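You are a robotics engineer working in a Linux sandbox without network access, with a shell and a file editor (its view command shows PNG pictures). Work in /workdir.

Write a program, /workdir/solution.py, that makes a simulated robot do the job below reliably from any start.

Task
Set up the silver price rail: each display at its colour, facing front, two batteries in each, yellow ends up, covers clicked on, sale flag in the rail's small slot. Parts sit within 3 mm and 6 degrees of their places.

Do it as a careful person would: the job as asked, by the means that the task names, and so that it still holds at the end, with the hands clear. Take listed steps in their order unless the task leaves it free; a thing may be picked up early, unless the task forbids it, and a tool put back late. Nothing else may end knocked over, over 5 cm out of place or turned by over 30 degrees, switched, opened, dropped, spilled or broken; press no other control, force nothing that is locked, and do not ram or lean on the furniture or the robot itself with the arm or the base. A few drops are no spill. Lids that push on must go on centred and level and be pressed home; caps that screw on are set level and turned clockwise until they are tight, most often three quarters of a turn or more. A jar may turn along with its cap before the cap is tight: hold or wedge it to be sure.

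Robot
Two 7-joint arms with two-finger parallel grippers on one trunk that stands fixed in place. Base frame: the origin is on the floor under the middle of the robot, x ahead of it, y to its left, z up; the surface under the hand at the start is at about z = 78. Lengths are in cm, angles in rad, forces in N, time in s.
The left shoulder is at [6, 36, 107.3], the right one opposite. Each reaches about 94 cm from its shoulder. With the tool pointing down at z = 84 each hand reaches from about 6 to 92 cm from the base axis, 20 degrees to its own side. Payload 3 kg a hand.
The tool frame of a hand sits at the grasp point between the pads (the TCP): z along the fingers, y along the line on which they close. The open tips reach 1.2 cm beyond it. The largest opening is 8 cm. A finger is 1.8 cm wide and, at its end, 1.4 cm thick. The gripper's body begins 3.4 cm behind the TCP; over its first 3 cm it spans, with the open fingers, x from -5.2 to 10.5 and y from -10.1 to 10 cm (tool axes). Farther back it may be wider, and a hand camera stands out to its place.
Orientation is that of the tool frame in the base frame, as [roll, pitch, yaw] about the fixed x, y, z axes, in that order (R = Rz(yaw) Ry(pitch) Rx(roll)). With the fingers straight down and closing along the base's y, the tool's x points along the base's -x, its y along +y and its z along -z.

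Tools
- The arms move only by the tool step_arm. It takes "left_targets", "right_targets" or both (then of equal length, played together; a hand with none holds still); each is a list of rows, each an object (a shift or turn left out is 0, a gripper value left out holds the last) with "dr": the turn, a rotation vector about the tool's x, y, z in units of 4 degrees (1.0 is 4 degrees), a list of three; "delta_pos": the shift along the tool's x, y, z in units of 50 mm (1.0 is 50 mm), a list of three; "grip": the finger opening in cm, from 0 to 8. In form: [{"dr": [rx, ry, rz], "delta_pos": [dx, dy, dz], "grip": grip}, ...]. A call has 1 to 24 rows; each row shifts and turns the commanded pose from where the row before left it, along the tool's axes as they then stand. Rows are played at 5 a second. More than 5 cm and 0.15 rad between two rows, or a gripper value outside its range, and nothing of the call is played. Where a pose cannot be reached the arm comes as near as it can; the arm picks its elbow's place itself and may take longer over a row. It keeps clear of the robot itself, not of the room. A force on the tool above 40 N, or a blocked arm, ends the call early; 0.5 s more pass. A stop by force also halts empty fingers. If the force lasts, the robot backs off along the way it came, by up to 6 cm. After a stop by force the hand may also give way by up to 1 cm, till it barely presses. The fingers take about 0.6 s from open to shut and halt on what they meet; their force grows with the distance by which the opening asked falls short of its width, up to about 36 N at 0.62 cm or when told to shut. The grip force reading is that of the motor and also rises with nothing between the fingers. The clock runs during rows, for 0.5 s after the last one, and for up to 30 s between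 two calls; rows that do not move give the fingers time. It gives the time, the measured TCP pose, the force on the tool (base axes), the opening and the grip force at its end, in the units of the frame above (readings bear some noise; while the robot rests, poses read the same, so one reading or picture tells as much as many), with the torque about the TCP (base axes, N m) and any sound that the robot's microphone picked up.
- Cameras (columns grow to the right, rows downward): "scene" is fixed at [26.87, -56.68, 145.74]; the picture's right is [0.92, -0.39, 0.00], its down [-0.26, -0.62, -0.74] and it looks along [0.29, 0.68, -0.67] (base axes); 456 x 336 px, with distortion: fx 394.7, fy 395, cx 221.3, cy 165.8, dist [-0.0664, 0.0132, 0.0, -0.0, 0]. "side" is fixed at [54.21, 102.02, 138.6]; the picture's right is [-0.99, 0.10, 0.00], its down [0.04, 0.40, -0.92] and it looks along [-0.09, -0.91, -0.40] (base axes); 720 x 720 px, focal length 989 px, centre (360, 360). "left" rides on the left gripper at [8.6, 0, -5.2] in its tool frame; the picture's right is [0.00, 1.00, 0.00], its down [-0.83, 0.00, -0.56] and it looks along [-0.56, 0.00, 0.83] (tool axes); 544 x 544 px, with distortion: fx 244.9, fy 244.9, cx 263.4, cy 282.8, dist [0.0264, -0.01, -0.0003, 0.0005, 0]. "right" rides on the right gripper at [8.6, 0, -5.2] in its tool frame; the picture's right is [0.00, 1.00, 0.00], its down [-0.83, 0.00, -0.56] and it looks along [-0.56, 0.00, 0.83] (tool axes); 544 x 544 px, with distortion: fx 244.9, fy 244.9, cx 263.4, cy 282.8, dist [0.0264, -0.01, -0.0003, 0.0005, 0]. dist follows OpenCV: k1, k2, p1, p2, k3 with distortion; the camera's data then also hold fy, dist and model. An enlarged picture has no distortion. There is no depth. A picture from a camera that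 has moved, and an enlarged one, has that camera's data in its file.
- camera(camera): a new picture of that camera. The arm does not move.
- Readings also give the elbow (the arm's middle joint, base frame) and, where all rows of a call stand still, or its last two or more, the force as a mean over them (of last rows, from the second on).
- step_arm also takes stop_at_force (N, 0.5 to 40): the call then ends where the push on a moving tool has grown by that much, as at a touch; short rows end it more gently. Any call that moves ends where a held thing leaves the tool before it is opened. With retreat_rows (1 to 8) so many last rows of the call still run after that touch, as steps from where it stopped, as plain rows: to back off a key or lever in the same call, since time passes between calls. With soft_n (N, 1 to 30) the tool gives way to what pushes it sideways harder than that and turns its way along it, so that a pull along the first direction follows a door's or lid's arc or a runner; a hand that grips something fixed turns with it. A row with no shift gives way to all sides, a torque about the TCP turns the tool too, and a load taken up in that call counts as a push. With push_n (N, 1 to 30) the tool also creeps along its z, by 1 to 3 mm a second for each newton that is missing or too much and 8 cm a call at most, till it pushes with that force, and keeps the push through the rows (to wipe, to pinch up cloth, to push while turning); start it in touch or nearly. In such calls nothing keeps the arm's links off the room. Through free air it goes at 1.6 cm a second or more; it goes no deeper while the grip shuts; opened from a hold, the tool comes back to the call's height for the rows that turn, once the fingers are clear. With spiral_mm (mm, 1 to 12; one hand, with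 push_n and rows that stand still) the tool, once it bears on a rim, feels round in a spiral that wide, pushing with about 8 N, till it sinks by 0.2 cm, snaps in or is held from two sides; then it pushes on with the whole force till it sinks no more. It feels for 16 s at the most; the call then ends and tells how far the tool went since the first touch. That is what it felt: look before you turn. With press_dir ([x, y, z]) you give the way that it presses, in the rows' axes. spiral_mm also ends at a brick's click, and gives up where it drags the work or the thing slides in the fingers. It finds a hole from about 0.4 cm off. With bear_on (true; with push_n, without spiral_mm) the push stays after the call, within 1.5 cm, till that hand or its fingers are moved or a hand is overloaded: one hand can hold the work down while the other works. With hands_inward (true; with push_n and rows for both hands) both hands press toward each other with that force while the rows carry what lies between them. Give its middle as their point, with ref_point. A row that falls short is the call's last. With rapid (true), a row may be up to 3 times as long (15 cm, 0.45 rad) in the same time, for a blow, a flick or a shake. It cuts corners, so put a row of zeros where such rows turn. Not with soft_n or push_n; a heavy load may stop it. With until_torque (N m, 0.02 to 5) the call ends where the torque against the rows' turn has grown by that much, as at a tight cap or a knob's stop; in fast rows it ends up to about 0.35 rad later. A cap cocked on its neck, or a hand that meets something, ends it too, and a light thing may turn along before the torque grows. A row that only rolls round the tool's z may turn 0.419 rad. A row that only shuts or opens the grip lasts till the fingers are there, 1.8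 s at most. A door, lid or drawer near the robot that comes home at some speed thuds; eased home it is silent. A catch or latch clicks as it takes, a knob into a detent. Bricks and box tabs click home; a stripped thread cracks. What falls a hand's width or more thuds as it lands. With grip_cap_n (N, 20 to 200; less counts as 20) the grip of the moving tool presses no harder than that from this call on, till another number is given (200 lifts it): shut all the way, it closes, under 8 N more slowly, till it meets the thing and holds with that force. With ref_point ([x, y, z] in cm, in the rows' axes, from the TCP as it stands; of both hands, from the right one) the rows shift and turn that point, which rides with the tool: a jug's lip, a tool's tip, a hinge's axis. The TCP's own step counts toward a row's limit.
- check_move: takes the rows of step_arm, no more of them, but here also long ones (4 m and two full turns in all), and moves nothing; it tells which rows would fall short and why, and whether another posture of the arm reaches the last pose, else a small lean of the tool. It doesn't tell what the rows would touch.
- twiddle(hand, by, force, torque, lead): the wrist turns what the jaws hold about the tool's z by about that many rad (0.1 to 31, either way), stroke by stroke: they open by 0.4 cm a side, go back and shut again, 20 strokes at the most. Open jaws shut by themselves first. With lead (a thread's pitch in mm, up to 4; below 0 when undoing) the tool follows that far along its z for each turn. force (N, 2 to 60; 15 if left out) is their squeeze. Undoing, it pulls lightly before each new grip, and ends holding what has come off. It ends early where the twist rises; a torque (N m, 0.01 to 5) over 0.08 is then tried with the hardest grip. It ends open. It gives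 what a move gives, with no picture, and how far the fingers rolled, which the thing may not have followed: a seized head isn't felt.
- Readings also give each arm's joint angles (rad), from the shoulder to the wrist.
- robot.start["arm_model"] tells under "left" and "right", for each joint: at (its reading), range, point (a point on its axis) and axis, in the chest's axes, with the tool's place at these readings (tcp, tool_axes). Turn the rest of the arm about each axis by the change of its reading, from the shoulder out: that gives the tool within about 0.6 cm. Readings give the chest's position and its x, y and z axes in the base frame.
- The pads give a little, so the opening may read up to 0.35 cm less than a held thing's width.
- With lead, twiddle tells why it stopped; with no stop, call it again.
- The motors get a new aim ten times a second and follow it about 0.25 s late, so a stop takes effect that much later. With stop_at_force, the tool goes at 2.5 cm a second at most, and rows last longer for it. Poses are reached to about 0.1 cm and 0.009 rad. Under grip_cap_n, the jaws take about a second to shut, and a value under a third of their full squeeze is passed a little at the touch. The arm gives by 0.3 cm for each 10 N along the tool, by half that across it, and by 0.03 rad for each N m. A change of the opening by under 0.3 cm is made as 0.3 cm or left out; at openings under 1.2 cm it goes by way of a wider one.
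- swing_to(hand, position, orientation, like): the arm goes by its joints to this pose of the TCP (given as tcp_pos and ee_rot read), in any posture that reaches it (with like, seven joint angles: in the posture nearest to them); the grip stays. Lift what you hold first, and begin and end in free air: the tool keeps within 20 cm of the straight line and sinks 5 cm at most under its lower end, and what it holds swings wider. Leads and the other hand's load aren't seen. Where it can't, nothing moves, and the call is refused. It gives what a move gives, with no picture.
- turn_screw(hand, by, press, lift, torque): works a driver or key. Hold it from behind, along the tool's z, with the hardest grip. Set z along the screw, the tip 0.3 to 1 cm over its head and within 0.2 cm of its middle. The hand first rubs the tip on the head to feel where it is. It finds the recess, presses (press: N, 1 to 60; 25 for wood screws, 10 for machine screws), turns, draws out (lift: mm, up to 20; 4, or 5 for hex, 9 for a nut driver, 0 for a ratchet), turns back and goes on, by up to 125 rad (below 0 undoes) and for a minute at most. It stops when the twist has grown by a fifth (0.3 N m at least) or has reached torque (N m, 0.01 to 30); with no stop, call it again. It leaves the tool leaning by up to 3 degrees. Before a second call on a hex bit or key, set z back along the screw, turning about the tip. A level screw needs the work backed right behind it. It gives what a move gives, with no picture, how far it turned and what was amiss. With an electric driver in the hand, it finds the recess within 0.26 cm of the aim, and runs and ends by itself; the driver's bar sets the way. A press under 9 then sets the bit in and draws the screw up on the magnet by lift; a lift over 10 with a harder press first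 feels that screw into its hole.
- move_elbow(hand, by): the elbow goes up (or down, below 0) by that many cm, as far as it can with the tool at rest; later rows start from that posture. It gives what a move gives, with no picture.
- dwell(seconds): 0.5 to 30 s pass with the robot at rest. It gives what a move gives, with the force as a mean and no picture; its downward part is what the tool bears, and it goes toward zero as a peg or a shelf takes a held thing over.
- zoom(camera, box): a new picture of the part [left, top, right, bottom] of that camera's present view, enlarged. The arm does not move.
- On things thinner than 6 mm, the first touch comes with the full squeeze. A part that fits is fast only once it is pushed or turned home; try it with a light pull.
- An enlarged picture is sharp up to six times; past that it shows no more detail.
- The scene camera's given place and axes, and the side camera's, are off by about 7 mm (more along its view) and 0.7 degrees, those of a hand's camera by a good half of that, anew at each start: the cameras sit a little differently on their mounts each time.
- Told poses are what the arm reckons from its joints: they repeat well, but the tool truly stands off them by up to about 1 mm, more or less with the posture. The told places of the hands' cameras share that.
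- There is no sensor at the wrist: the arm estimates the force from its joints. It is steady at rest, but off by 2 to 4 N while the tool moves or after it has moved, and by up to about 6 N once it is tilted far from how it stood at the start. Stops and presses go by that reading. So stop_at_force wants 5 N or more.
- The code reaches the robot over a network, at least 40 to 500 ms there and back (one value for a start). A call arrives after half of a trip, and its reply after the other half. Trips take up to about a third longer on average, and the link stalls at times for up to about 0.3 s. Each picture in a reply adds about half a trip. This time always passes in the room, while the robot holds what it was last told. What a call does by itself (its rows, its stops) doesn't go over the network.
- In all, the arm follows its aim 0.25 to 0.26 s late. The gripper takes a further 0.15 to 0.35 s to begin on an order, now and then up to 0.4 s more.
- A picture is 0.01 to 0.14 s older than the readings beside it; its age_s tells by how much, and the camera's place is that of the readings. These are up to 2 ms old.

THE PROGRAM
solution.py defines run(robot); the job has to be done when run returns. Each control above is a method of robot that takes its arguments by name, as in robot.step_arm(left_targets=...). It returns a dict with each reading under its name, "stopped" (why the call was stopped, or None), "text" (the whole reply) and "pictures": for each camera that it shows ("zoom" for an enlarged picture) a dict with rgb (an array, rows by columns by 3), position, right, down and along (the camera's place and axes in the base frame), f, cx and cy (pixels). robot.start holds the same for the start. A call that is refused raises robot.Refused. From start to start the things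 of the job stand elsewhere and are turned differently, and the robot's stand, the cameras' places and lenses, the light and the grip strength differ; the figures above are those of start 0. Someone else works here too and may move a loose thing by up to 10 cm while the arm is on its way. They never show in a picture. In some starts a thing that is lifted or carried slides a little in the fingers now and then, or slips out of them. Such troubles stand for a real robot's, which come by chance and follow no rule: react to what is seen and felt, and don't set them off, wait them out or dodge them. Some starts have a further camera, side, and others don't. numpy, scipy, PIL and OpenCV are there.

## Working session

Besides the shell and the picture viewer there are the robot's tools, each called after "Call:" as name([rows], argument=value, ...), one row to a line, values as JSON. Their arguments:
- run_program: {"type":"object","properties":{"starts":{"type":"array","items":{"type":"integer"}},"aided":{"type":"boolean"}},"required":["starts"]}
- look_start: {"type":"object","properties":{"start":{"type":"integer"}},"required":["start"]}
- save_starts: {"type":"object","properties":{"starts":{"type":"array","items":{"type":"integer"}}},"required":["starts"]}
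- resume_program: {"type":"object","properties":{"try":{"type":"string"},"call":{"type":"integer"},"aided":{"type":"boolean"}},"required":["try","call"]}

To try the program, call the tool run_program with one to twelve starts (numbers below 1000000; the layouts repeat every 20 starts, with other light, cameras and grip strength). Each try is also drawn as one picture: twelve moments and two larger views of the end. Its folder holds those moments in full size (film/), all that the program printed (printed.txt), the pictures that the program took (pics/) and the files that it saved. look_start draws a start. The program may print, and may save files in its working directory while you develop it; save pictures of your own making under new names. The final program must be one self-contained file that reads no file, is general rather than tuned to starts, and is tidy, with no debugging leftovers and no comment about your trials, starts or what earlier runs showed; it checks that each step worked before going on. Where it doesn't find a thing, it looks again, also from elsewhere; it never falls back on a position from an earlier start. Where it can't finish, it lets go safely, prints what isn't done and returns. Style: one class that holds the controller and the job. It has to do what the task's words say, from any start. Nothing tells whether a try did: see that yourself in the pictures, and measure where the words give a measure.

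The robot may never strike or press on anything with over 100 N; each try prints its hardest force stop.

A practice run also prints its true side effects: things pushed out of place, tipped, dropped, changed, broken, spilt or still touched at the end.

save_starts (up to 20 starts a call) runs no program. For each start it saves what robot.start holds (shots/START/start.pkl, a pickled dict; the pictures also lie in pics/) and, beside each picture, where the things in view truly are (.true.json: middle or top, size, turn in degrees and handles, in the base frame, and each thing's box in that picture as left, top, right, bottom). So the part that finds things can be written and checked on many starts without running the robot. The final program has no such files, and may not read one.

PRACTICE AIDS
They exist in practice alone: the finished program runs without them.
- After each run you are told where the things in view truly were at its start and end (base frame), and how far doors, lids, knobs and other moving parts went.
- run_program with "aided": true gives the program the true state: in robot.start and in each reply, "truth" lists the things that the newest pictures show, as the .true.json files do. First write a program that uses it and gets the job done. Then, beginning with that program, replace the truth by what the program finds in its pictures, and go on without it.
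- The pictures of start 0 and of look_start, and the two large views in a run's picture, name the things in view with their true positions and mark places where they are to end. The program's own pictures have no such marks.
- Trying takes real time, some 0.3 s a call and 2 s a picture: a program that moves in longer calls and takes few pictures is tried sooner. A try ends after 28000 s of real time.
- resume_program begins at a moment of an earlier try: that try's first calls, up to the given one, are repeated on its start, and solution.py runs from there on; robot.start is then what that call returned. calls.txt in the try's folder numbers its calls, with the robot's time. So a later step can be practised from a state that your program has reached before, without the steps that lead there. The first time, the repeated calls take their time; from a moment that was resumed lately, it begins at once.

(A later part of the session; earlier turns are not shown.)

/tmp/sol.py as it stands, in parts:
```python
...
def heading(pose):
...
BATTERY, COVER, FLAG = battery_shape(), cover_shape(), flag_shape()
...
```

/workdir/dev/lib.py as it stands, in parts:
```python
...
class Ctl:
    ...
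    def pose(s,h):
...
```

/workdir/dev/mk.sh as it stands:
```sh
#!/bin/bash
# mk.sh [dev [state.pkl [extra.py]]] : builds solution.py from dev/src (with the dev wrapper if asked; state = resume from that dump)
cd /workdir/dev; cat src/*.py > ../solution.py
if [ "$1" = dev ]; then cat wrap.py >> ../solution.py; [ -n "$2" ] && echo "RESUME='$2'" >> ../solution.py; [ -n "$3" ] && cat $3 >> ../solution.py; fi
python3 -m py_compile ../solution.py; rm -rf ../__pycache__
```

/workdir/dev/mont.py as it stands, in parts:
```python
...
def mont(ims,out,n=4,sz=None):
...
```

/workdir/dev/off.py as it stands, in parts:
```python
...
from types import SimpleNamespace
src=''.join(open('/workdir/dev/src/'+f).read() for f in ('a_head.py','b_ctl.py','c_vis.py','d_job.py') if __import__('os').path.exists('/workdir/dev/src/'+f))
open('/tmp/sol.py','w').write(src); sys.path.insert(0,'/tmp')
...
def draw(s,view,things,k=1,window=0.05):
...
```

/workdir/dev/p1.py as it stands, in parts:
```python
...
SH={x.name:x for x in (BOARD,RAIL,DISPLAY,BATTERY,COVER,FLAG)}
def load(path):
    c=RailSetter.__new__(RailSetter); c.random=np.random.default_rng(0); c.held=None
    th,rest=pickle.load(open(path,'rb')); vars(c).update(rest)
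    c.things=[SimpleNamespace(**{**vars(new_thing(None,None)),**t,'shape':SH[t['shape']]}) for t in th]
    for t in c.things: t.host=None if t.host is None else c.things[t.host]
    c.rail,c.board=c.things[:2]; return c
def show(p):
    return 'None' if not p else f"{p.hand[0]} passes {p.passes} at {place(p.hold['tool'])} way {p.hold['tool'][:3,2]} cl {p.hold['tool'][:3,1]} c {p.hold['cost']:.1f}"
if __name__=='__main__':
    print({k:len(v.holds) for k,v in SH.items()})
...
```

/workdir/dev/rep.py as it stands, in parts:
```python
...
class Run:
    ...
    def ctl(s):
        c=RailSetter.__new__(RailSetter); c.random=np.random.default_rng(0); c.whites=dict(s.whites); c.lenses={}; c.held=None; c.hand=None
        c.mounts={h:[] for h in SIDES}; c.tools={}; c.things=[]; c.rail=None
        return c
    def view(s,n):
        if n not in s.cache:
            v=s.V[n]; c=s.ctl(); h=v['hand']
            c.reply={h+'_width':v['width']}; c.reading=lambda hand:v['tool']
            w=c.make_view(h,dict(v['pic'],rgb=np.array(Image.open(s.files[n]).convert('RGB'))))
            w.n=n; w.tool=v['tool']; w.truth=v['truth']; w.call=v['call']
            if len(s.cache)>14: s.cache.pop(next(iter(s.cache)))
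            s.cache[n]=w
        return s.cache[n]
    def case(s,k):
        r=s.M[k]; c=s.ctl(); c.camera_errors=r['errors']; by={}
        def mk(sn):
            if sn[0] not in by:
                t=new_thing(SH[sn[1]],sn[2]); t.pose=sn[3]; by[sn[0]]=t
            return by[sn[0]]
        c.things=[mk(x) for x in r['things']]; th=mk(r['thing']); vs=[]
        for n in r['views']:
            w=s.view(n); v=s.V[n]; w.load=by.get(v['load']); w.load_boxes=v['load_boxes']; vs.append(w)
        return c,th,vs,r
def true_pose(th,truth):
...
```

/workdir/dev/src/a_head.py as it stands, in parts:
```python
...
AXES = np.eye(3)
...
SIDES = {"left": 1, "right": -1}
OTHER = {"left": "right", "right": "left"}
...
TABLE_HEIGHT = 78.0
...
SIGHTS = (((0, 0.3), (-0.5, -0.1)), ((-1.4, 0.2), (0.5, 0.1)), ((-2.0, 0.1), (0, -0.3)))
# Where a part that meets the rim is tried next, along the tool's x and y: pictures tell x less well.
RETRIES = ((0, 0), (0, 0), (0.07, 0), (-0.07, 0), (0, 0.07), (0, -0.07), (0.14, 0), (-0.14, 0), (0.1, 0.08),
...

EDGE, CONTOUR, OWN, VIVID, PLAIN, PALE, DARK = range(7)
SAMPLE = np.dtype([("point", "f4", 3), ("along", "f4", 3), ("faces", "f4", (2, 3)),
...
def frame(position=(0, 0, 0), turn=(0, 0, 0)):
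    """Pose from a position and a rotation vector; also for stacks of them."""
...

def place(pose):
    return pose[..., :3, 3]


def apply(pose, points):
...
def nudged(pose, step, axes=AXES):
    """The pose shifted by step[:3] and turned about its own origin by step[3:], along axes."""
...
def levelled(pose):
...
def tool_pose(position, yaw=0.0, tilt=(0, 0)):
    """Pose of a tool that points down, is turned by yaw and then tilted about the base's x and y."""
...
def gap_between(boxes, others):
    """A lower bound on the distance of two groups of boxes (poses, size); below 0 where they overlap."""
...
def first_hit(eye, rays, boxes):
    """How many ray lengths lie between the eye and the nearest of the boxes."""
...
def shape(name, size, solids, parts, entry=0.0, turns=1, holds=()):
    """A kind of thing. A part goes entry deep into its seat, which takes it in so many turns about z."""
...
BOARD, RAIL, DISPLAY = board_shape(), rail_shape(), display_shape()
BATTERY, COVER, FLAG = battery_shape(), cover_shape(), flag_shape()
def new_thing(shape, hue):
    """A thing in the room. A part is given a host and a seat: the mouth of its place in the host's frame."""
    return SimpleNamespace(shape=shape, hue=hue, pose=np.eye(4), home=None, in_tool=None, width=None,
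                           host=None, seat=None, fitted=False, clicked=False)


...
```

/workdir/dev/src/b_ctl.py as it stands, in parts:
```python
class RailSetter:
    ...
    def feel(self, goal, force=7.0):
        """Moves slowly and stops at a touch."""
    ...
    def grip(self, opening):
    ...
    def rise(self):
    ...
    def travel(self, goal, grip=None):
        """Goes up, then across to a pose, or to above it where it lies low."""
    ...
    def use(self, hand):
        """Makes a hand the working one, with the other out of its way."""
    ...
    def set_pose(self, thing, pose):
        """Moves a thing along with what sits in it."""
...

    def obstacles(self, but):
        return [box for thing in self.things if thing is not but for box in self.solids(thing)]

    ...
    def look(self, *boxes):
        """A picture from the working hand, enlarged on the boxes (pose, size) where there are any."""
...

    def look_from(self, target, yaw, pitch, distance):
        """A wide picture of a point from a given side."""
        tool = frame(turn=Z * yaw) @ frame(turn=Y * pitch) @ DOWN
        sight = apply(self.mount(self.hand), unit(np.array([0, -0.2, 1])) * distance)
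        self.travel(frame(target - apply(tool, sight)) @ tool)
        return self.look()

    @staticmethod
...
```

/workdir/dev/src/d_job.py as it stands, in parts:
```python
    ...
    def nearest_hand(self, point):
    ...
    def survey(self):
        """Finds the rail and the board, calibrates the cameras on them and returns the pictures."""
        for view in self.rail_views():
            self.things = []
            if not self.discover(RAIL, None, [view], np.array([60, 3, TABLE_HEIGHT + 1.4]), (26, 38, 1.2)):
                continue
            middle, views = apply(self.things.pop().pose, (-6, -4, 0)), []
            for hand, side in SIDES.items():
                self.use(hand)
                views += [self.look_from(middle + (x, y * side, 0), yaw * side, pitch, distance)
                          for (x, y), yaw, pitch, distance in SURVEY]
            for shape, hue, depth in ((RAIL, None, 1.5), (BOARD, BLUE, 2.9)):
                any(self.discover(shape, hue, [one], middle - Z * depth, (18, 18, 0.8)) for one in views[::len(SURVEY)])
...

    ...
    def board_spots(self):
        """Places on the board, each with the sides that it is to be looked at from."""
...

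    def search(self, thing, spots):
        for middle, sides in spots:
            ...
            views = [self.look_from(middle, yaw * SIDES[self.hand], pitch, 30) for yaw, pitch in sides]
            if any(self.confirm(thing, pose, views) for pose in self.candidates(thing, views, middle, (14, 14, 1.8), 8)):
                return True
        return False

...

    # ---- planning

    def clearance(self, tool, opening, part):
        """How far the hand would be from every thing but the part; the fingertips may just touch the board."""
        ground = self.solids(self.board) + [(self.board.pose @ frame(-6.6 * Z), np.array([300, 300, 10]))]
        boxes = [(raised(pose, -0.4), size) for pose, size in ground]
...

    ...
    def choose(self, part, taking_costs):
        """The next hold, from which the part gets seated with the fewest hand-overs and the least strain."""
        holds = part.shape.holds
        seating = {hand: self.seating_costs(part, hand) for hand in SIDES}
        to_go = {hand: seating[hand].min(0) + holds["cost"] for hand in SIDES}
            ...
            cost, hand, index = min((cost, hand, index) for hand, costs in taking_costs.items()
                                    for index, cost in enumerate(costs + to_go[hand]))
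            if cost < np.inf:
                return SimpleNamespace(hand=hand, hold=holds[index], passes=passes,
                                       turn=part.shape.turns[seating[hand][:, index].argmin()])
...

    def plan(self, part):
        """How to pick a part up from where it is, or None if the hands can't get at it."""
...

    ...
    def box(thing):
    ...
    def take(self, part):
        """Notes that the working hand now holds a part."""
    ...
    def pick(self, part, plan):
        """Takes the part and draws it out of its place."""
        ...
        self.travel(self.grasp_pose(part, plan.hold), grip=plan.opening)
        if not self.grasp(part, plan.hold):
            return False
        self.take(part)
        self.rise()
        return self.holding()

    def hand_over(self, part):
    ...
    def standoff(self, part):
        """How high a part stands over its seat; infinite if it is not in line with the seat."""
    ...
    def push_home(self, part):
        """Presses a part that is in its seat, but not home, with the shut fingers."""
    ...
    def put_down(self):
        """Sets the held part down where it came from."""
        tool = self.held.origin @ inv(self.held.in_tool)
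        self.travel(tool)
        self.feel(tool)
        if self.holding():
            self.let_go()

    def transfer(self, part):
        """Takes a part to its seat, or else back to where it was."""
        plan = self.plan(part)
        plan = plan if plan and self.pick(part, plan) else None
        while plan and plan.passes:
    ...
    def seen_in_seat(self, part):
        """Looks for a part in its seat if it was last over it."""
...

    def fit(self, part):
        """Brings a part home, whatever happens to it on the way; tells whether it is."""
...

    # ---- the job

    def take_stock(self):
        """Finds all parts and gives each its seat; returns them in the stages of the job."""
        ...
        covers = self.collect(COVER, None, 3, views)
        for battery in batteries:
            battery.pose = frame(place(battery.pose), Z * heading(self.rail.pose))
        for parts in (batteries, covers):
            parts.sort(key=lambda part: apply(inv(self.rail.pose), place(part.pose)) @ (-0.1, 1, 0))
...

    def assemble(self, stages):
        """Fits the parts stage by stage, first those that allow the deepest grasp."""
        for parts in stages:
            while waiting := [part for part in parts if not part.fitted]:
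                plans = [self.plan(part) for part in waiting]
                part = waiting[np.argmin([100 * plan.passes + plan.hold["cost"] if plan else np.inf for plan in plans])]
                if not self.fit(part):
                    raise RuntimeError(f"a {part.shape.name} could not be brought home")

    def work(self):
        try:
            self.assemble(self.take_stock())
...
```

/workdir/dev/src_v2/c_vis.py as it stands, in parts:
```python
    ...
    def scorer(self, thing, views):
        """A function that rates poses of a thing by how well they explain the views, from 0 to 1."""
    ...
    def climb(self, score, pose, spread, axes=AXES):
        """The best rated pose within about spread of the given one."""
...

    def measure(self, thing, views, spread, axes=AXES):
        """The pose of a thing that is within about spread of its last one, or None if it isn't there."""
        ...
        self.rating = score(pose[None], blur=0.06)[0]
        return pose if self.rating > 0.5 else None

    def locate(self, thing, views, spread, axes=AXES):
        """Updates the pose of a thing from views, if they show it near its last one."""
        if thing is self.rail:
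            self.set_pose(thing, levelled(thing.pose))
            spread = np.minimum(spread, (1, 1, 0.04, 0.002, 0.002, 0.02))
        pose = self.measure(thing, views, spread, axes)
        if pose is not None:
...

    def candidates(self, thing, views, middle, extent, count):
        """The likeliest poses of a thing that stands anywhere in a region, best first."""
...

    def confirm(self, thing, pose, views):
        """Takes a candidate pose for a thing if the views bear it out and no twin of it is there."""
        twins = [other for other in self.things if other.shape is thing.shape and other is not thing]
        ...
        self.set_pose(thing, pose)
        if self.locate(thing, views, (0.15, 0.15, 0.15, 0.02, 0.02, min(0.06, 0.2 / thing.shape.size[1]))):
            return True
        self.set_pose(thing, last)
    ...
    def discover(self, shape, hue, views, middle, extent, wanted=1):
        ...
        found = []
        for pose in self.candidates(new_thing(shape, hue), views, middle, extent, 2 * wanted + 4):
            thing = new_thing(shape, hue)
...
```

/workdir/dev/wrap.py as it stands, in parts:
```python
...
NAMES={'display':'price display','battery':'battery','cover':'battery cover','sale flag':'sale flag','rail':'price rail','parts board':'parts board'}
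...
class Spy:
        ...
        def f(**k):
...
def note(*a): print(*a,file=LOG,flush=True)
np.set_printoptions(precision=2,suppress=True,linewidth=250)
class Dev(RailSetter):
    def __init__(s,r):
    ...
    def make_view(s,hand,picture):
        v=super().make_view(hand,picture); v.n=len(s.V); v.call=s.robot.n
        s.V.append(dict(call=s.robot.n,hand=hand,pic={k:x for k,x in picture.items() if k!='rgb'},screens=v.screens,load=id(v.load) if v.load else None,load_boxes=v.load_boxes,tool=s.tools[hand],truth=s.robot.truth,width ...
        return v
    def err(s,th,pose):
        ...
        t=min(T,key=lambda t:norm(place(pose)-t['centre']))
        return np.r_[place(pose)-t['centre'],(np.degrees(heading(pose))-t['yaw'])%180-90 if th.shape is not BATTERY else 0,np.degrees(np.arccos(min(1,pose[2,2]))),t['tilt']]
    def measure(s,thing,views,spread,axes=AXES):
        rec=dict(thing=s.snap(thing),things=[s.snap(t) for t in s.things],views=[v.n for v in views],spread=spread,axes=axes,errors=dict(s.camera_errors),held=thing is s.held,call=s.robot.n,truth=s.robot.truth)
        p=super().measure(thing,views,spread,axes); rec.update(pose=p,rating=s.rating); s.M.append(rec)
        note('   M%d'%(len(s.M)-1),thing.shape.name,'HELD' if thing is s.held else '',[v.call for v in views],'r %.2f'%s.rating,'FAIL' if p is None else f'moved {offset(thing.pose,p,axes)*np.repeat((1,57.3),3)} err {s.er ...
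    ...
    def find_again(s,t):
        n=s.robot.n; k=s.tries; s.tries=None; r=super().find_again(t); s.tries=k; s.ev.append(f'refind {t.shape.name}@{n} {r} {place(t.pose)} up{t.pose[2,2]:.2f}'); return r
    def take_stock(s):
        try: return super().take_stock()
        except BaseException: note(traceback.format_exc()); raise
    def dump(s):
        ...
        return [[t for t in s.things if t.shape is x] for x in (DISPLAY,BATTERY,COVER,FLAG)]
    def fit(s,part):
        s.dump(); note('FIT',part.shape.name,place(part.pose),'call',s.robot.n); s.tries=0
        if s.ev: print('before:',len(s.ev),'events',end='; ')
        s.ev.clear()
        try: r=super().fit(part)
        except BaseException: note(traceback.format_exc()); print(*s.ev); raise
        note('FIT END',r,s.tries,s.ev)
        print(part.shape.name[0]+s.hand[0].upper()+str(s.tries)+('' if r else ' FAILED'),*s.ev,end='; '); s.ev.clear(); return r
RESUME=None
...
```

```bash
cd /workdir/dev; python3 - <<'EOF'
p='src/c_vis.py'; s=open(p).read()
def rep(a,b,cnt=1):
    global s
    assert a in s,a
    s=s.replace(a,b,cnt)
a=s.index('    def candidates(self')
s=s[:a]+'''    def standing(self, shape, middle, extent):
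        """Random poses of a thing that stands anywhere in a region."""
        return frame(middle + self.random.uniform(-1, 1, (SEEDS, 3)) * extent + Z * shape.size[2] / 2,
                     self.random.uniform(-np.pi, np.pi, (SEEDS, 1)) * Z)

    def strewn(self, thing, middle):
        """Random poses of a thing that stands, lies or leans on what is round a place."""
        size, sky = thing.shape.size, middle + 1000 * Z
        poses = self.standing(thing.shape, middle, (14, 14, 0))
        if thing is not self.rail:
            lean = self.random.normal(size=(SEEDS, 3)) * self.random.exponential(0.12, (SEEDS, 1))
            poses = poses @ frame(turn=lean) @ self.random.choice(QUARTER_TURNS, SEEDS)
        rays = place(poses) + self.random.normal(size=(SEEDS, 3)) * (X + Y) * size.max() / 5 - sky
        ground = sky[2] + rays[:, 2] * first_hit(sky, rays, self.obstacles(but=thing) + [self.table()])
        poses[:, 2, 3] = ground + abs(poses[:, 2, :3]) @ size / 2 + 0.2 - self.random.exponential(0.4, SEEDS)
        return poses

    def candidates(self, thing, views, poses, count):
        """The likeliest poses of a thing near any of the given ones, best first."""
        score, turn = self.scorer(thing, views), min(0.3, 1.5 / thing.shape.size.max())
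        lean = turn if poses[:, 2, 2].min() < 0.99 else 0.002
        spread = np.array((0.6, 0.6, 0.4, lean, lean, turn))
        poses = poses[np.argsort(-self.scorer(thing, views[:2])(poses, blur=0.7, count=20))[:8000]]
        poses = poses[gap_between([(poses, np.zeros(3))], self.obstacles(but=thing) + [self.table()]) > 0]
        for keep, blur in ((600, 0.5), (300, 0.3), (200, 0.2)):
            poses = poses[np.argsort(-score(poses, blur=blur, count=100))[:keep]]
            tried = [poses] + [nudged(poses, self.random.normal(size=(len(poses), 6)) * spread * blur * 1.5) for _ in range(8)]
            ratings = [score(group, blur=blur, count=100) for group in tried]
            poses = np.array(tried)[np.argmax(ratings, 0), np.arange(len(poses))]
        poses, best = poses[np.argsort(-np.max(ratings, 0))], []
        while len(poses) and len(best) < count:
            best.append(self.climb(score, poses[0], 0.7 * spread))
            near = norm(place(poses) - place(poses[0]), axis=1) < 2.5
            poses = poses[~near | (abs(poses[:, :3, 2] @ poses[0, :3, 2]) < 0.9)]
        return sorted(best, key=lambda pose: -score(pose[None], blur=0.1)[0])
'''+s[s.index('\n    def confirm(self'):]
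rep('''self.candidates(new_thing(shape, hue), views, middle, extent, 2 * wanted + 4)''','''self.candidates(new_thing(shape, hue), views, self.standing(shape, middle, extent), 2 * wanted + 4)''')
open(p,'w').write(s)
p='src/a_head.py'; s=open(p).read()
rep('''EDGE, CONTOUR,''','''SEEDS = 200000
EDGE, CONTOUR,''')
rep('''def place(pose):''','''QUARTER_TURNS = frame(turn=Rotation.create_group("O").as_rotvec())


def place(pose):''')
open(p,'w').write(s)
p='src/b_ctl.py'; s=open(p).read()
rep('''    def obstacles(self, but):''','''    def table(self):
        height = place(self.board.pose)[2] - BOARD.size[2] / 2 if self.board else TABLE_HEIGHT - 1
        return frame(Z * (height - 5)), np.array([400, 400, 10])

    def obstacles(self, but):''')
open(p,'w').write(s)
p='src/d_job.py'; s=open(p).read()
rep('''[(self.board.pose @ frame(-6.6 * Z), np.array([300, 300, 10]))]''','''[self.table()]''')
rep('''self.candidates(thing, views, middle, (14, 14, 1.8), 8)''','''self.candidates(thing, views, self.strewn(thing, middle), 8)''')
open(p,'w').write(s)
p='rep.py'; s=open(p).read()
rep('''c.things=[]; c.rail=None''','''c.things=[]; c.rail=c.board=None''')
rep('''c.reply={h+'_width':v['width']}; c.reading''','''c.reply={h+'_width':v['width'],OTHER[h]+'_width':v.get('other',(0,8))[1]}; c.tools[OTHER[h]]=v.get('other',(tool_pose((36,-46*SIDES[h],110)),8))[0]; c.reading''')
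rep('''        return c,th,vs,r''','''        if len(c.things)>1: c.rail,c.board=c.things[:2]
        return c,th,vs,r''')
open(p,'w').write(s)
p='wrap.py'; s=open(p).read()
rep('''width=s.reply[hand+'_width']))''','''width=s.reply[hand+'_width'],other=(s.tools[OTHER[hand]],s.reply[OTHER[hand]+'_width'])))''')
open(p,'w').write(s)
EOF
cat > s1.py <<'EOF'
# offline search test: s1.py run viewA,viewB ...
from rep import *
from mont import mont
def tr(th,truth,pose):
    T=[t for t in truth if t['name']==NAMES[th.shape.name]]
    t=min(T,key=lambda t:norm(place(pose)-t['centre'])); return f"d {norm(place(pose)-t['centre']):.2f} tilt {np.degrees(np.arccos(np.clip(pose[2,2],-1,1))):.0f}/{t['tilt']}"
R=Run(sys.argv[1]); ims=[]
for a in sys.argv[2:]:
    vn=list(map(int,a.split(','))); k=next(k for k,r in enumerate(R.M) if r['views']==vn)
    c,th,vs,r=R.case(k); T=[t for t in r['truth'] if t['name']==NAMES[th.shape.name]]; t=max(T,key=lambda t:t['tilt']); mid=np.r_[t['centre'][:2],79.6]+(2,3,0)
    for rep in range(2):
        t0=time.time(); P=c.candidates(th,vs,c.strewn(th,mid),8); sc=c.scorer(th,vs)
        print(a,th.shape.name,'%.1fs'%(time.time()-t0),*[f"{sc(p[None],blur=0.1)[0]:.2f} {tr(th,r['truth'],p)} |" for p in P[:4]])
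    th.pose=P[0]; ims+=[draw(c,v,[th]) for v in vs]
mont(ims,'/tmp/a.png',4,450)
EOF
python3 s1.py 021_start8 36,37; cp /tmp/a.png /tmp/b.png; python3 s1.py 021_start14 21,22 23,24
```

```text
36,37 battery 3.2s 0.79 d 0.09 tilt 87/90 | 0.77 d 0.27 tilt 85/90 | 0.64 d 14.72 tilt 106/0 | 0.62 d 1.18 tilt 52/0 |
36,37 battery 3.2s 0.78 d 0.10 tilt 86/90 | 0.77 d 0.03 tilt 88/90 | 0.76 d 0.40 tilt 79/90 | 0.67 d 9.61 tilt 171/90 |
21,22 display 3.9s 0.83 d 0.39 tilt 88/77 | 0.75 d 1.07 tilt 122/77 | 0.70 d 2.85 tilt 80/77 | 0.68 d 1.29 tilt 100/77 |
21,22 display 4.2s 0.82 d 0.31 tilt 87/77 | 0.80 d 0.68 tilt 90/77 | 0.69 d 1.84 tilt 131/77 | 0.66 d 1.57 tilt 175/77 |
23,24 display 3.1s 0.86 d 0.19 tilt 82/77 | 0.79 d 0.59 tilt 102/77 | 0.74 d 1.29 tilt 125/77 | 0.70 d 1.78 tilt 151/77 |
23,24 display 3.5s 0.86 d 0.18 tilt 81/77 | 0.79 d 0.46 tilt 102/77 | 0.75 d 0.87 tilt 75/77 | 0.67 d 2.56 tilt 155/77 |
```

View /tmp/a.png

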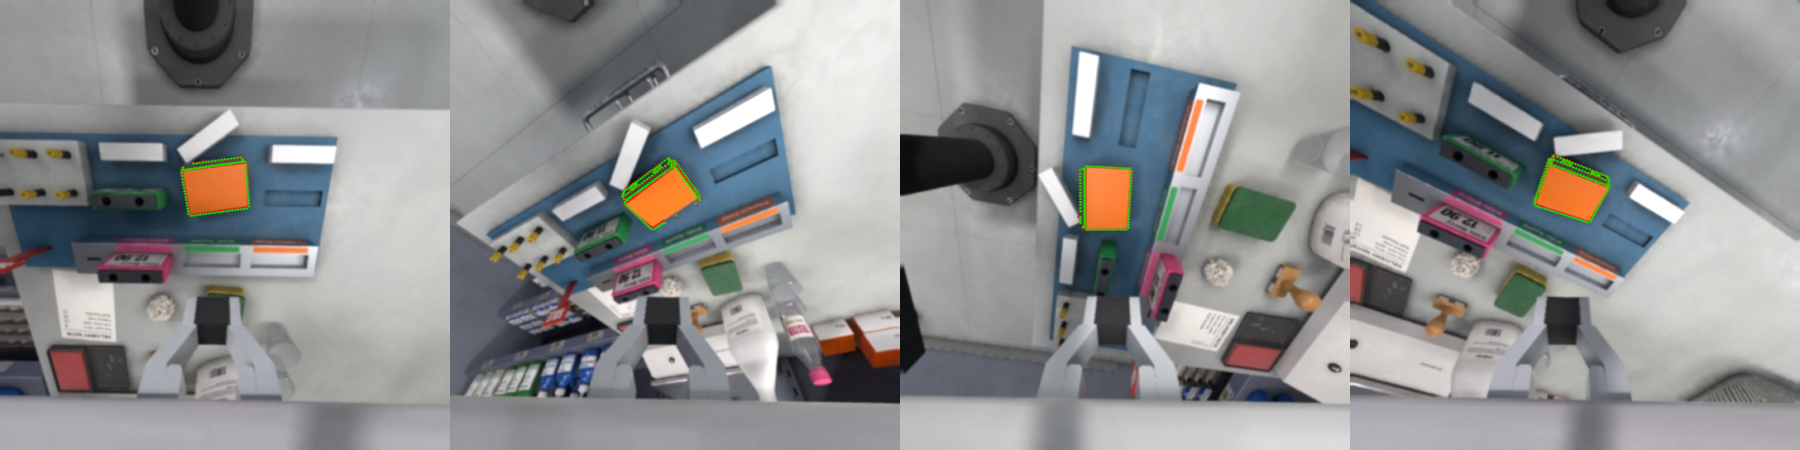

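```bash
cd /workdir/dev; python3 - <<'EOF'
def rep(a,b,cnt=1):
    global s
    assert a in s,a
    s=s.replace(a,b,cnt)
p='src/c_vis.py'; s=open(p).read()
rep('def strewn(self, thing, middle):','def strewn(self, thing, middle, radius):')
rep('middle, (14, 14, 0))','middle, radius * (X + Y))')
rep('''    def measure(self, thing, views, spread, axes=AXES):''','''    def measure(self, thing, views, spread, axes=AXES, least=0.5):''')
rep('''self.rating > 0.5 else''','''self.rating > least else''')
rep('''    def locate(self, thing, views, spread, axes=AXES):''','''    def locate(self, thing, views, spread, axes=AXES, least=0.5):''')
rep('''self.measure(thing, views, spread, axes)''','''self.measure(thing, views, spread, axes, least)''')
rep('''    def confirm(self, thing, pose, views):''','''    def confirm(self, thing, pose, views, least=0.5):''')
rep('''        if self.locate(thing, views, (0.15, 0.15, 0.15, 0.02, 0.02, min(0.06, 0.2 / thing.shape.size[1]))):
''','''        turn = min(0.06, 0.4 / thing.shape.size.max())
        if self.locate(thing, views, (0.15, 0.15, 0.15, *[0.02 if pose[2, 2] > 0.999 else turn] * 2, turn), least=least):
''')
rep('''        if thing is self.rail:
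            self.set_pose(thing, levelled(thing.pose))''','''        if thing is self.rail:
            self.set_pose(thing, levelled(thing.pose))''')
open(p,'w').write(s)
p='src/b_ctl.py'; s=open(p).read()
rep('''    def look_from(self, target, yaw, pitch, distance):
        """A wide picture of a point from a given side."""
        tool = frame(turn=Z * yaw) @''','''    def look_from(self, target, yaw, pitch, distance, *boxes):
        """A picture of a point from a given side; the right hand's yaw mirrors the left one's."""
        tool = frame(turn=Z * yaw * SIDES[self.hand]) @''')
rep('''@ tool)
        return self.look()''','''@ tool)
        return self.look(*boxes)''')
open(p,'w').write(s)
p='src/a_head.py'; s=open(p).read()
rep('''# Where a part that meets''','''CLOSE_UPS = ((0, -0.1), (-1.0, -0.1), (-2.0, -0.1))
# Where a part that meets''')
rep('''home=None, in_tool=None, width=None,
                           host=None, seat=None, fitted=False, clicked=False)''','''origin=None, in_tool=None, width=None,
                           host=None, seat=None, fitted=False, clicked=False, tries=0, misses=np.zeros(len(shape.holds)))''')
open(p,'w').write(s)
p='src/d_job.py'; s=open(p).read()
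rep('yaw * side, pitch, distance)','yaw, pitch, distance)')
a=s.index('    def search(self'); b=s.index('    # ---- planning')
s=s[:a]+'''    def inspect(self, thing, pose):
        """Looks closely at where a thing may be, and takes its pose from these pictures if they show it."""
        views = [self.look_from(place(pose), yaw, pitch, 19, (pose, thing.shape.size + 1.5)) for yaw, pitch in CLOSE_UPS]
        poses = self.candidates(thing, views, self.strewn(thing, place(pose), 1.5), 6)
        score = self.scorer(thing, views)
        alike = QUARTER_TURNS[norm(abs(QUARTER_TURNS[:, :3, :3]) @ thing.shape.size - thing.shape.size, axis=1) < 0.5]
        poses = [self.climb(score, turned, np.repeat((0.15, 0.03), 3)) for best in poses[:1] for turned in best @ alike]
        return bool(poses) and self.confirm(thing, poses[score(np.array(poses), blur=0.06).argmax()], views, least=0.58)

    def follow_neighbours(self, thing, views):
        """Notes where the loose parts next to a thing have been pushed."""
        for part in self.things:
            if part.host and not part.fitted and part not in (thing, self.held) and self.apart(part, thing) < 4:
                poses = self.candidates(part, views, self.strewn(part, place(part.pose), 5), 3)
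                ratings = self.scorer(part, views)(np.array([part.pose] + poses), blur=0.1)
                if poses and ratings[1] > max(0.62, ratings[0] + 0.1):
                    self.confirm(part, poses[0], views)

    def search(self, thing, spots):
        """Looks for a thing round each of the spots in turn."""
        for middle, sides in spots:
            if not self.held:
                self.use(self.nearest_hand(middle))
            views = [self.look_from(middle, yaw, pitch, 30) for yaw, pitch in sides]
            poses = self.candidates(thing, views, self.strewn(thing, middle, 14), 8)
            if poses and self.scorer(thing, views)(poses[0][None], blur=0.1)[0] > 0.55 and self.inspect(thing, poses[0]):
                self.follow_neighbours(thing, views)
                return True
        return False

    def find_again(self, thing):
        """Searches for a thing that has been moved or has fallen, first round its last place."""
        middle = np.r_[place(thing.pose)[:2], place(self.board.pose)[2]]
        return self.search(thing, [(middle, sides) for sides in SIGHTS[:2]] + self.board_spots())

'''+s[b:]
rep('''part not in (thing, self.held) and self.apart(part, thing) < 4:''','''part is not thing and part is not self.held \\
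                    and gap_between([self.box(part)], [self.box(thing)]) < 4:''')
rep('''                return SimpleNamespace(hand=hand, hold=holds[index], passes=passes,''','''                return SimpleNamespace(hand=hand, index=index, hold=holds[index], passes=passes,''')
rep('''for index, cost in enumerate(costs + to_go[hand]))''','''for index, cost in enumerate(costs + part.misses + to_go[hand]))''')
rep('''        if not self.grasp(part, plan.hold):
            return False
        self.take(part)
''','''        if not self.grasp(part, plan.hold):
            part.misses[plan.index] += 1
            return False
        part.origin = part.pose
        self.take(part)
''')
rep('''        tool = self.held.origin @ inv(self.held.in_tool)
''','''        tool = self.held.origin @ inv(self.held.in_tool)
        if tool[2, 2] > -0.65:
            tool = tool_pose(place(self.held.origin))
''')
a=s.index('    def transfer(self'); b=s.index('        plan = plan if plan and')
s=s[:a]+'''    def transfer(self, part, plan):
        """Takes a part to its seat, or else back to where it was."""
'''+s[b:]
a=s.index('    def fit(self'); b=s.index('    # ---- the job')
s=s[:a]+'''    def fit(self, part, plan):
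        """Tries once to bring a part home, and looks where it then is."""
        part.tries += 1
        self.transfer(part, plan)
        for pushes in range(3):
            if not (self.seen_in_seat(part) or part.clicked or self.find_again(part)):
                raise RuntimeError(f"a {part.shape.name} was lost")
            latched = part.shape is not COVER or part.clicked or pushes == 2
            part.fitted = latched and self.standoff(part) < 0.3
            if part.fitted or pushes == 2 or self.standoff(part) > part.shape.entry - 0.4:
                break
            self.push_home(part)

'''+s[b:]
a=s.index('    def assemble(self'); b=s.index('    def work(self')
s=s[:a]+'''    def assemble(self, stages):
        """Fits the parts stage by stage, first those that are easiest to take."""
        for parts in stages:
            while waiting := [part for part in parts if not part.fitted]:
                plans = [self.plan(part) for part in waiting]
                best = np.argmin([100 * plan.passes + plan.hold["cost"] if plan else np.inf for plan in plans])
                if waiting[best].tries == 8:
                    raise RuntimeError(f"a {waiting[best].shape.name} could not be brought home")
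                self.fit(waiting[best], plans[best])

'''+s[b:]
open(p,'w').write(s)

p='wrap.py'; s=open(p).read()
rep('''    def measure(s,thing,views,spread,axes=AXES):''','''    def measure(s,thing,views,spread,axes=AXES,least=0.5):''')
rep('''super().measure(thing,views,spread,axes)''','''super().measure(thing,views,spread,axes,least)''')
rep('''vars(new_thing(None,None))''','''vars(new_thing(SH[t['shape']],None))''')
rep('''np.degrees(np.arccos(min(1,pose[2,2])))''','''np.degrees(np.arccos(np.clip(pose[2,2],-1,1)))''')
rep('''{place(t.pose)} up{t.pose[2,2]:.2f}')''','''{place(t.pose)} up{t.pose[2,2]:.2f} e{s.err(t,t.pose)}')''')
rep('''    def fit(s,part):
        s.dump(); note('FIT',part.shape.name,place(part.pose),'call',s.robot.n); s.tries=0''','''    def choose(s,part,c):
        p=super().choose(part,c)
        if s.held: note('NEXT',show(p))
        return p
    def hand_over(s,part):
        n=s.robot.n; r=super().hand_over(part); s.ev.append(f'pass@{n} {"ok" if r else "FAILED"}'); return r
    def grasp(s,part,hold):
        r=super().grasp(part,hold)
        if not r: s.ev.append(f'nograsp@{s.robot.n}')
        return r
    def fit(s,part,plan):
        s.dump(); note('FIT',part.shape.name,place(part.pose),'call',s.robot.n,show(plan)); s.tries=0
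        if not plan: s.ev.append('NOPLAN')''')
rep('''        if s.ev: print('before:',len(s.ev),'events',end='; ')
        s.ev.clear()
        try: r=super().fit(part)
''','''        try: super().fit(part,plan); r=part.fitted
''')
rep('''('' if r else ' FAILED')''','''('' if r else ' not yet')''')
rep('''class Dev(''','''def show(p):
    return 'None' if not p else f"{p.hand[0]} passes {p.passes} at {place(p.hold['tool'])} way {p.hold['tool'][:3,2]} cl {p.hold['tool'][:3,1]} c {p.hold['cost']:.1f}"
class Dev(''')
rep('''        try: return super().take_stock()
''','''        try:
            r=super().take_stock()
            if s.ev: print('before:',*[e for e in s.ev if not e.startswith('nofit')],end='; ')
            s.ev.clear(); return r
''')
open(p,'w').write(s)
EOF
sed -i 's/c.strewn(th,mid)/c.strewn(th,mid,14)/' s1.py; sed -i 's/vars(new_thing(None,None))/vars(new_thing(SH[t["shape"]],None))/' p1.py
cat > h.py <<'EOF'


# harness: drops the next waiting part of a kind somewhere, then lets the program recover it
def drop(s,part,xy,yaw,tilt,height):
    plan=s.plan(part); assert s.pick(part,plan)
    tool=tool_pose((0,0,0),yaw*SIDES[s.hand],tilt); pose=tool@part.in_tool
    spot=apply(s.rail.pose,(*xy,0)); tool[:3,3]=np.r_[spot[:2],height+abs(pose[2,:3])@part.shape.size/2]-place(pose)
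    s.travel(tool); s.feel(tool); s.held=None; s.grip(8); s.robot.dwell(seconds=1); s.rise()
def scenario(s,stages):
    for kind,xy,yaw,tilt,height in DROPS:
        waiting=[p for p in stages[kind] if not p.fitted]
        part=min(waiting,key=lambda p:(lambda q:q.hold['cost'] if q else 99)(s.plan(p)))
        drop(s,part,xy,yaw,tilt,height); print('\nDROP',kind,xy,end=': '); note('DROP',kind,xy,s.robot.n)
        if not s.find_again(part): print('LOST',*s.ev); return
        for _ in range(3):
            if not part.fitted:
                plan=s.plan(part); print(show(plan),end=' '); s.fit(part,plan)
            if not plan: break
Dev.assemble=scenario
EOF
cat h.py > hx.py; echo "DROPS=[(1,(-9,-4),0,(0.7,0),79.8),(1,(-12,-19),0,(0,-0.7),82.5)]" >> hx.py
./mk.sh dev /workdir/runs/021_start3/state_108.pkl hx.py
```

```text
(no output)
```

Call:
resume_program(try="021_start3", call=108, aided=true)

```text
start 3: the program ran to its end; ended at 362 s after 69 calls; force stops 0; side effects: none; picture: runs/024_start3/film.png
truly, at the start (base frame, cm): price display middle [48.5, 4.1, 82.0], turned -90.0 degrees; battery middle [48.0, -16.0, 81.9], turned -90.0 degrees; battery middle [48.0, -20.5, 81.9], turned -90.0 degrees; price display middle [48.5, -7.3, 82.0], turned -90.0 degrees; battery middle [48.0, -25.0, 81.9], turned -90.0 degrees; battery middle [43.0, -16.0, 81.9], turned -90.0 degrees; price display middle [48.5, 15.5, 82.0], turned -90.0 degrees; battery middle [43.0, -20.5, 81.9], turned -90.0 degrees; battery middle [43.0, -25.0, 81.9], turned -90.0 degrees; sale flag middle [56.8, -23.5, 83.6], turned -90.0 degrees; battery cover middle [44.1, 1.8, 80.4], turned 104.0 degrees; battery cover middle [44.2, -9.9, 80.4], turned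 87.0 degrees; battery cover middle [42.5, 15.5, 80.4], turned -90.0 degrees; spray bottle trigger middle [84.8, 2.0, 100.5], turned to -0.0 degrees (shut 0.0, open 20.0); delivery note middle [69.4, -20.0, 78.0], turned -95.0 degrees; crumpled paper middle [68.1, -5.6, 79.6]
truly, at the end (base frame, cm): price display middle [57.5, 13.5, 84.4], turned -90.0 degrees; battery middle [44.0, -18.1, 81.7], turned -90.0 degrees; battery middle [48.0, -20.5, 81.9], turned -90.0 degrees; price display middle [57.5, 3.5, 84.4], turned -90.0 degrees; battery middle [48.0, -25.0, 81.9], turned -90.0 degrees; battery middle [48.5, -9.4, 79.1], turned -2.0 degrees; price display middle [57.5, -6.5, 84.4], turned -90.0 degrees; battery middle [43.0, -20.5, 81.9], turned -90.0 degrees; battery middle [43.0, -25.0, 81.9], turned -90.0 degrees; sale flag middle [56.8, -23.5, 83.6], turned -90.0 degrees; battery cover middle [44.1, 1.8, 80.4], turned 104.0 degrees; battery cover middle [44.2, -9.9, 80.4], turned 87.0 degrees; battery cover middle [42.5, 15.5, 80.4], turned -90.0 degrees
truly, parts that move: spray bottle trigger turns from 0 (shut) to 20 (open) degrees: -0 at the start, -0 to -0 on the way, -0 at the end; right bench drawer slides from 0 (shut) to 380 (open) mm: 0 at the start, 0 to 0 on the way, 0 at the end

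DROP 1 (-9, -4): None bR0 not yet refind battery@12 True [48.53 -9.31 79.12] up-0.01 e[ 0.03  0.09  0.02  0.   90.49 90.  ] NOPLAN refind battery@23 True [48.52 -9.28 79.08] up-0.00 e[ 0.02  0.12 -0.02  0.   90.26 90.  ]; 
DROP 1 (-12, -19): None bR0 not yet refind battery@47 True [ 44.06 -18.01  81.65] up-0.01 e[ 0.06  0.09 -0.05  0.   90.31 90.  ] NOPLAN refind battery@57 True [ 44.07 -18.02  81.67] up-0.01 e[ 0.07  0.08 -0.03  0.   90.31 90.  ]; The price rail is set up.
real 308 cpu 63 pics 24
```

```bash
cd /workdir/runs/024_start3; grep -v "step" log.txt | cut -c1-200; ls pics/*.png | tr '\n' ' '; python3 ../../dev/mont.py 4 400 $(ls pics/*.png | grep -v 000_ | sed -n '3,6p;15,18p')
```

```text
   M0 battery  [2] r 0.92 moved [ 0.03 -0.04 -0.03  0.32  0.04 -0.02] err [ 0.08  0.04 -0.08  0.    0.33  0.  ] 
   M1 battery  [4] r 0.87 moved [ 0.02 -0.03 -0.   -0.09  0.08 -0.03] err [ 0.11  0.01 -0.08  0.    0.26  0.  ] 
  call 11 dwell t: 203.8 | left_tcp_pos: [48.66, -7.39, 87.09] | left_ee_rot: [2.457, -0.003, 3.14] | left_ft_force: [0.9, -0.4, 3.2] | left_mean force: [0.93, -0.4, 3.13] | left_wrist_torque: [-0.08,
DROP 1 (-9, -4) 12
   M2 battery  [19, 21, 23] r 0.82 moved [-0.01  0.    0.02  0.79 -0.01  0.56] err [ 0.03  0.09  0.02  0.   90.49 90.  ] 
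FIT battery [48.53 -9.31 79.12] call 23 None
   M3 battery  [31, 33, 35] r 0.81 moved [-0.    0.   -0.02 -0.12  1.45 -0.15] err [ 0.02  0.12 -0.02  0.   90.26 90.  ] 
FIT END False 0 ['refind battery@12 True [48.53 -9.31 79.12] up-0.01 e[ 0.03  0.09  0.02  0.   90.49 90.  ]', 'NOPLAN', 'refind battery@23 True [48.52 -9.28 79.08] up-0.00 e[ 0.02  0.12 -0.02  0.   90
   M4 battery  [37] r 0.92 moved [-0.02 -0.04 -0.03  0.06  0.19 -0.01] err [ 0.04  0.05 -0.03  0.    0.2   0.  ] 
   M5 battery  [39] r 0.87 moved [ 0.02 -0.01 -0.03  0.18  0.64  0.02] err [ 0.05  0.04 -0.07  0.    0.87  0.  ] 
  call 46 dwell t: 293.4 | left_tcp_pos: [36.22, 45.98, 110.32] | left_ee_rot: [3.136, -0.007, 3.138] | left_ft_force: [1.1, -0.6, -1.6] | left_mean force: [1.22, -0.56, -1.54] | left_wrist_torque: [0
DROP 1 (-12, -19) 47
   M6 battery  [53, 55, 57] r 0.83 moved [-0.01  0.01 -0.03  0.05 -0.17  0.09] err [ 0.06  0.09 -0.05  0.   90.31 90.  ] 
FIT battery [ 44.06 -18.01  81.65] call 57 None
   M7 battery  [63, 65, 67] r 0.82 moved [-0.    0.01 -0.01  0.31 -1.17 -0.35] err [ 0.07  0.08 -0.03  0.   90.31 90.  ] 
FIT END False 0 ['refind battery@47 True [ 44.06 -18.01  81.65] up-0.01 e[ 0.06  0.09 -0.05  0.   90.31 90.  ]', 'NOPLAN', 'refind battery@57 True [ 44.07 -18.02  81.67] up-0.01 e[ 0.07  0.08 -0.03  0
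pics/130_zoom.png pics/133_zoom.png pics/135_zoom.png pics/148_left.png pics/150_left.png pics/153_zoom.png pics/155_zoom.png pics/157_zoom.png pics/162_right.png pics/164_right.png pics/167_zoom.png pics/169_zoom.png pics/171_zoom.png pics/174_zoom.png pics/176_zoom.png pics/187_right.png pics/189_right.png pics/192_zoom.png pics/194_zoom.png pics/196_zoom.png pics/199_right.png pics/201_right.png pics/203_zoom.png pics/205_zoom.png pics/207_zoom.png 
```

View /tmp/a.png

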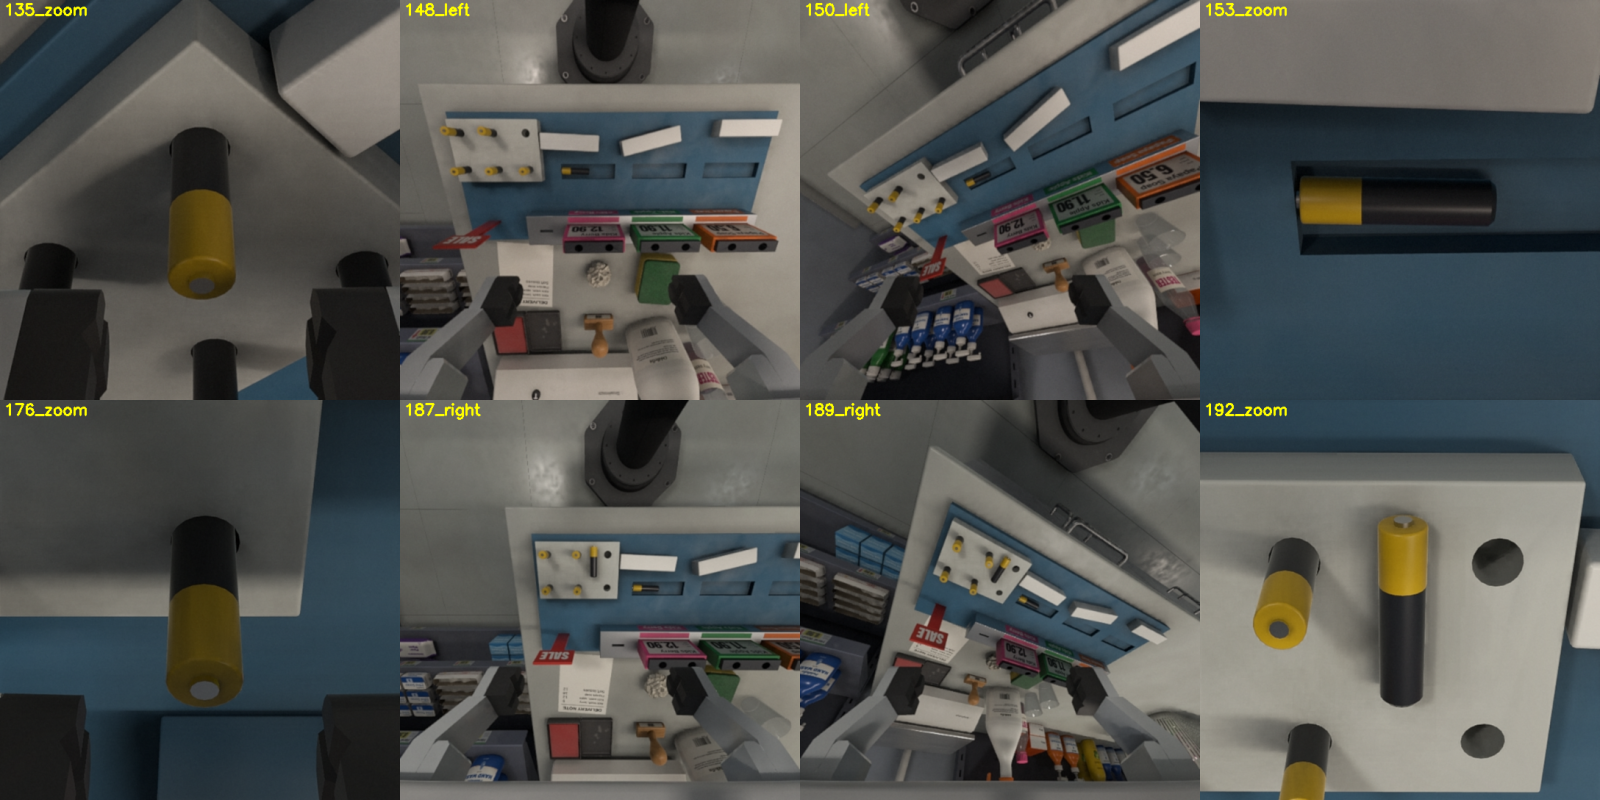

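```bash
cd /workdir/dev; cat > ed.py <<'EOF'
class F:
    """with F('src/x.py') as f: f.rep(a,b); f.between(a,b,new)"""
    def __init__(s,p): s.p='/workdir/dev/'+p
    def __enter__(s): s.s=open(s.p).read(); return s
    def __exit__(s,e,*a):
        if e is None: open(s.p,'w').write(s.s)
    def rep(s,a,b):
        assert a in s.s,a
        s.s=s.s.replace(a,b,1)
    def between(s,a,b,new):
        i=s.s.index(a); j=s.s.index(b,i) if b else len(s.s); s.s=s.s[:i]+new+s.s[j:]
EOF
python3 - <<'EOF'
from ed import F
with F('src/d_job.py') as f:
    f.rep('''        holds = part.shape.holds
        tools = np.array(''','''        if part.shape is BATTERY:
            part.pose = self.rolled(part.pose)
        holds = part.shape.holds
        tools = np.array(''')
    f.rep('''    def plan(self, part):''','''    def rolled(self, pose):
        """The pose of a round part, turned about its axis till its y is level: along the rail if it stands."""
        side = np.cross(Z, pose[:3, 2]) if abs(pose[2, 2]) < 0.99 else self.rail.pose[:3, 1]
        return pose @ frame(turn=Z * np.arctan2(-side @ pose[:3, 0], side @ pose[:3, 1]))

    def plan(self, part):''')
    f.rep('''        for battery in batteries:
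            battery.pose = frame(place(battery.pose), Z * heading(self.rail.pose))
''','')
EOF
cat h.py > hx.py; echo "DROPS=[(1,(-12,-19),0,(0,-0.7),82.5),(1,(-9,-26),0,(0.7,0),82)]" >> hx.py
./mk.sh dev /workdir/runs/021_start3/state_108.pkl hx.py
```

```text
(no output)
```

Call:
resume_program(try="021_start3", call=108, aided=true)

```text
start 3: the program ran to its end; ended at 490 s after 122 calls; force stops 0; side effects: wj cell0 on the floor; picture: runs/025_start3/film.png
truly, at the start (base frame, cm): price display middle [48.5, 4.1, 82.0], turned -90.0 degrees; battery middle [48.0, -16.0, 81.9], turned -90.0 degrees; battery middle [48.0, -20.5, 81.9], turned -90.0 degrees; price display middle [48.5, -7.3, 82.0], turned -90.0 degrees; battery middle [48.0, -25.0, 81.9], turned -90.0 degrees; battery middle [43.0, -16.0, 81.9], turned -90.0 degrees; price display middle [48.5, 15.5, 82.0], turned -90.0 degrees; battery middle [43.0, -20.5, 81.9], turned -90.0 degrees; battery middle [43.0, -25.0, 81.9], turned -90.0 degrees; sale flag middle [56.8, -23.5, 83.6], turned -90.0 degrees; battery cover middle [44.1, 1.8, 80.4], turned 104.0 degrees; battery cover middle [44.2, -9.9, 80.4], turned 87.0 degrees; battery cover middle [42.5, 15.5, 80.4], turned -90.0 degrees; spray bottle trigger middle [84.8, 2.0, 100.5], turned to -0.0 degrees (shut 0.0, open 20.0); delivery note middle [69.4, -20.0, 78.0], turned -95.0 degrees; crumpled paper middle [68.1, -5.6, 79.6]
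truly, at the end (base frame, cm): price display middle [57.5, 13.5, 84.4], turned -90.0 degrees; battery middle [51.0, -54.9, 0.5], turned 56.0 degrees; battery middle [48.0, -20.5, 81.9], turned -90.0 degrees; price display middle [57.5, 3.5, 84.4], turned -90.0 degrees; battery middle [48.0, -25.0, 81.9], turned -90.0 degrees; battery middle [44.1, -17.9, 81.7], turned -90.0 degrees; price display middle [57.5, -6.5, 84.4], turned -90.0 degrees; battery middle [43.0, -20.5, 81.9], turned -90.0 degrees; battery middle [43.0, -25.0, 81.9], turned -90.0 degrees; sale flag middle [56.8, -23.5, 83.6], turned -90.0 degrees; battery cover middle [44.1, 1.8, 80.4], turned 104.0 degrees; battery cover middle [44.2, -9.9, 80.4], turned 87.0 degrees; battery cover middle [42.5, 15.5, 80.4], turned -90.0 degrees
truly, parts that move: spray bottle trigger turns from 0 (shut) to 20 (open) degrees: -0 at the start, -0 to -0 on the way, -0 at the end

DROP 1 (-12, -19): None bR0 not yet refind battery@12 True [ 44.11 -17.84  81.71] up-0.01 e[ 0.01  0.06  0.01  0.   90.35 90.  ] NOPLAN refind battery@24 True [ 44.08 -17.83  81.71] up-0.00 e[-0.02  0.07  0.01  0.   90.27 90.  ]; 
DROP 1 (-9, -26): l passes 1 at [ 0.    0.   -1.82] way [0. 0. 1.] cl [ 0.71 -0.71 -0.  ] c 1.5 bL0 not yet refind battery@46 True [57.92  1.63 88.05] up-0.97 e[ 13.82  19.53   6.35   0.   166.52  90.  ] nofit bat M7 0.50 nograsp@100 refind battery@100 True [64.65  7.25 78.9 ] up-0.75 e[ 16.65  27.75  -3.     0.   138.35   0.  ]; None bL0 not yet NOPLAN refind battery@110 True [57.32  1.73 87.11] up-0.51 e[ 13.22  19.63   5.41   0.   120.53  90.  ]; The price rail is set up.
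real 491 cpu 107 pics 50
```

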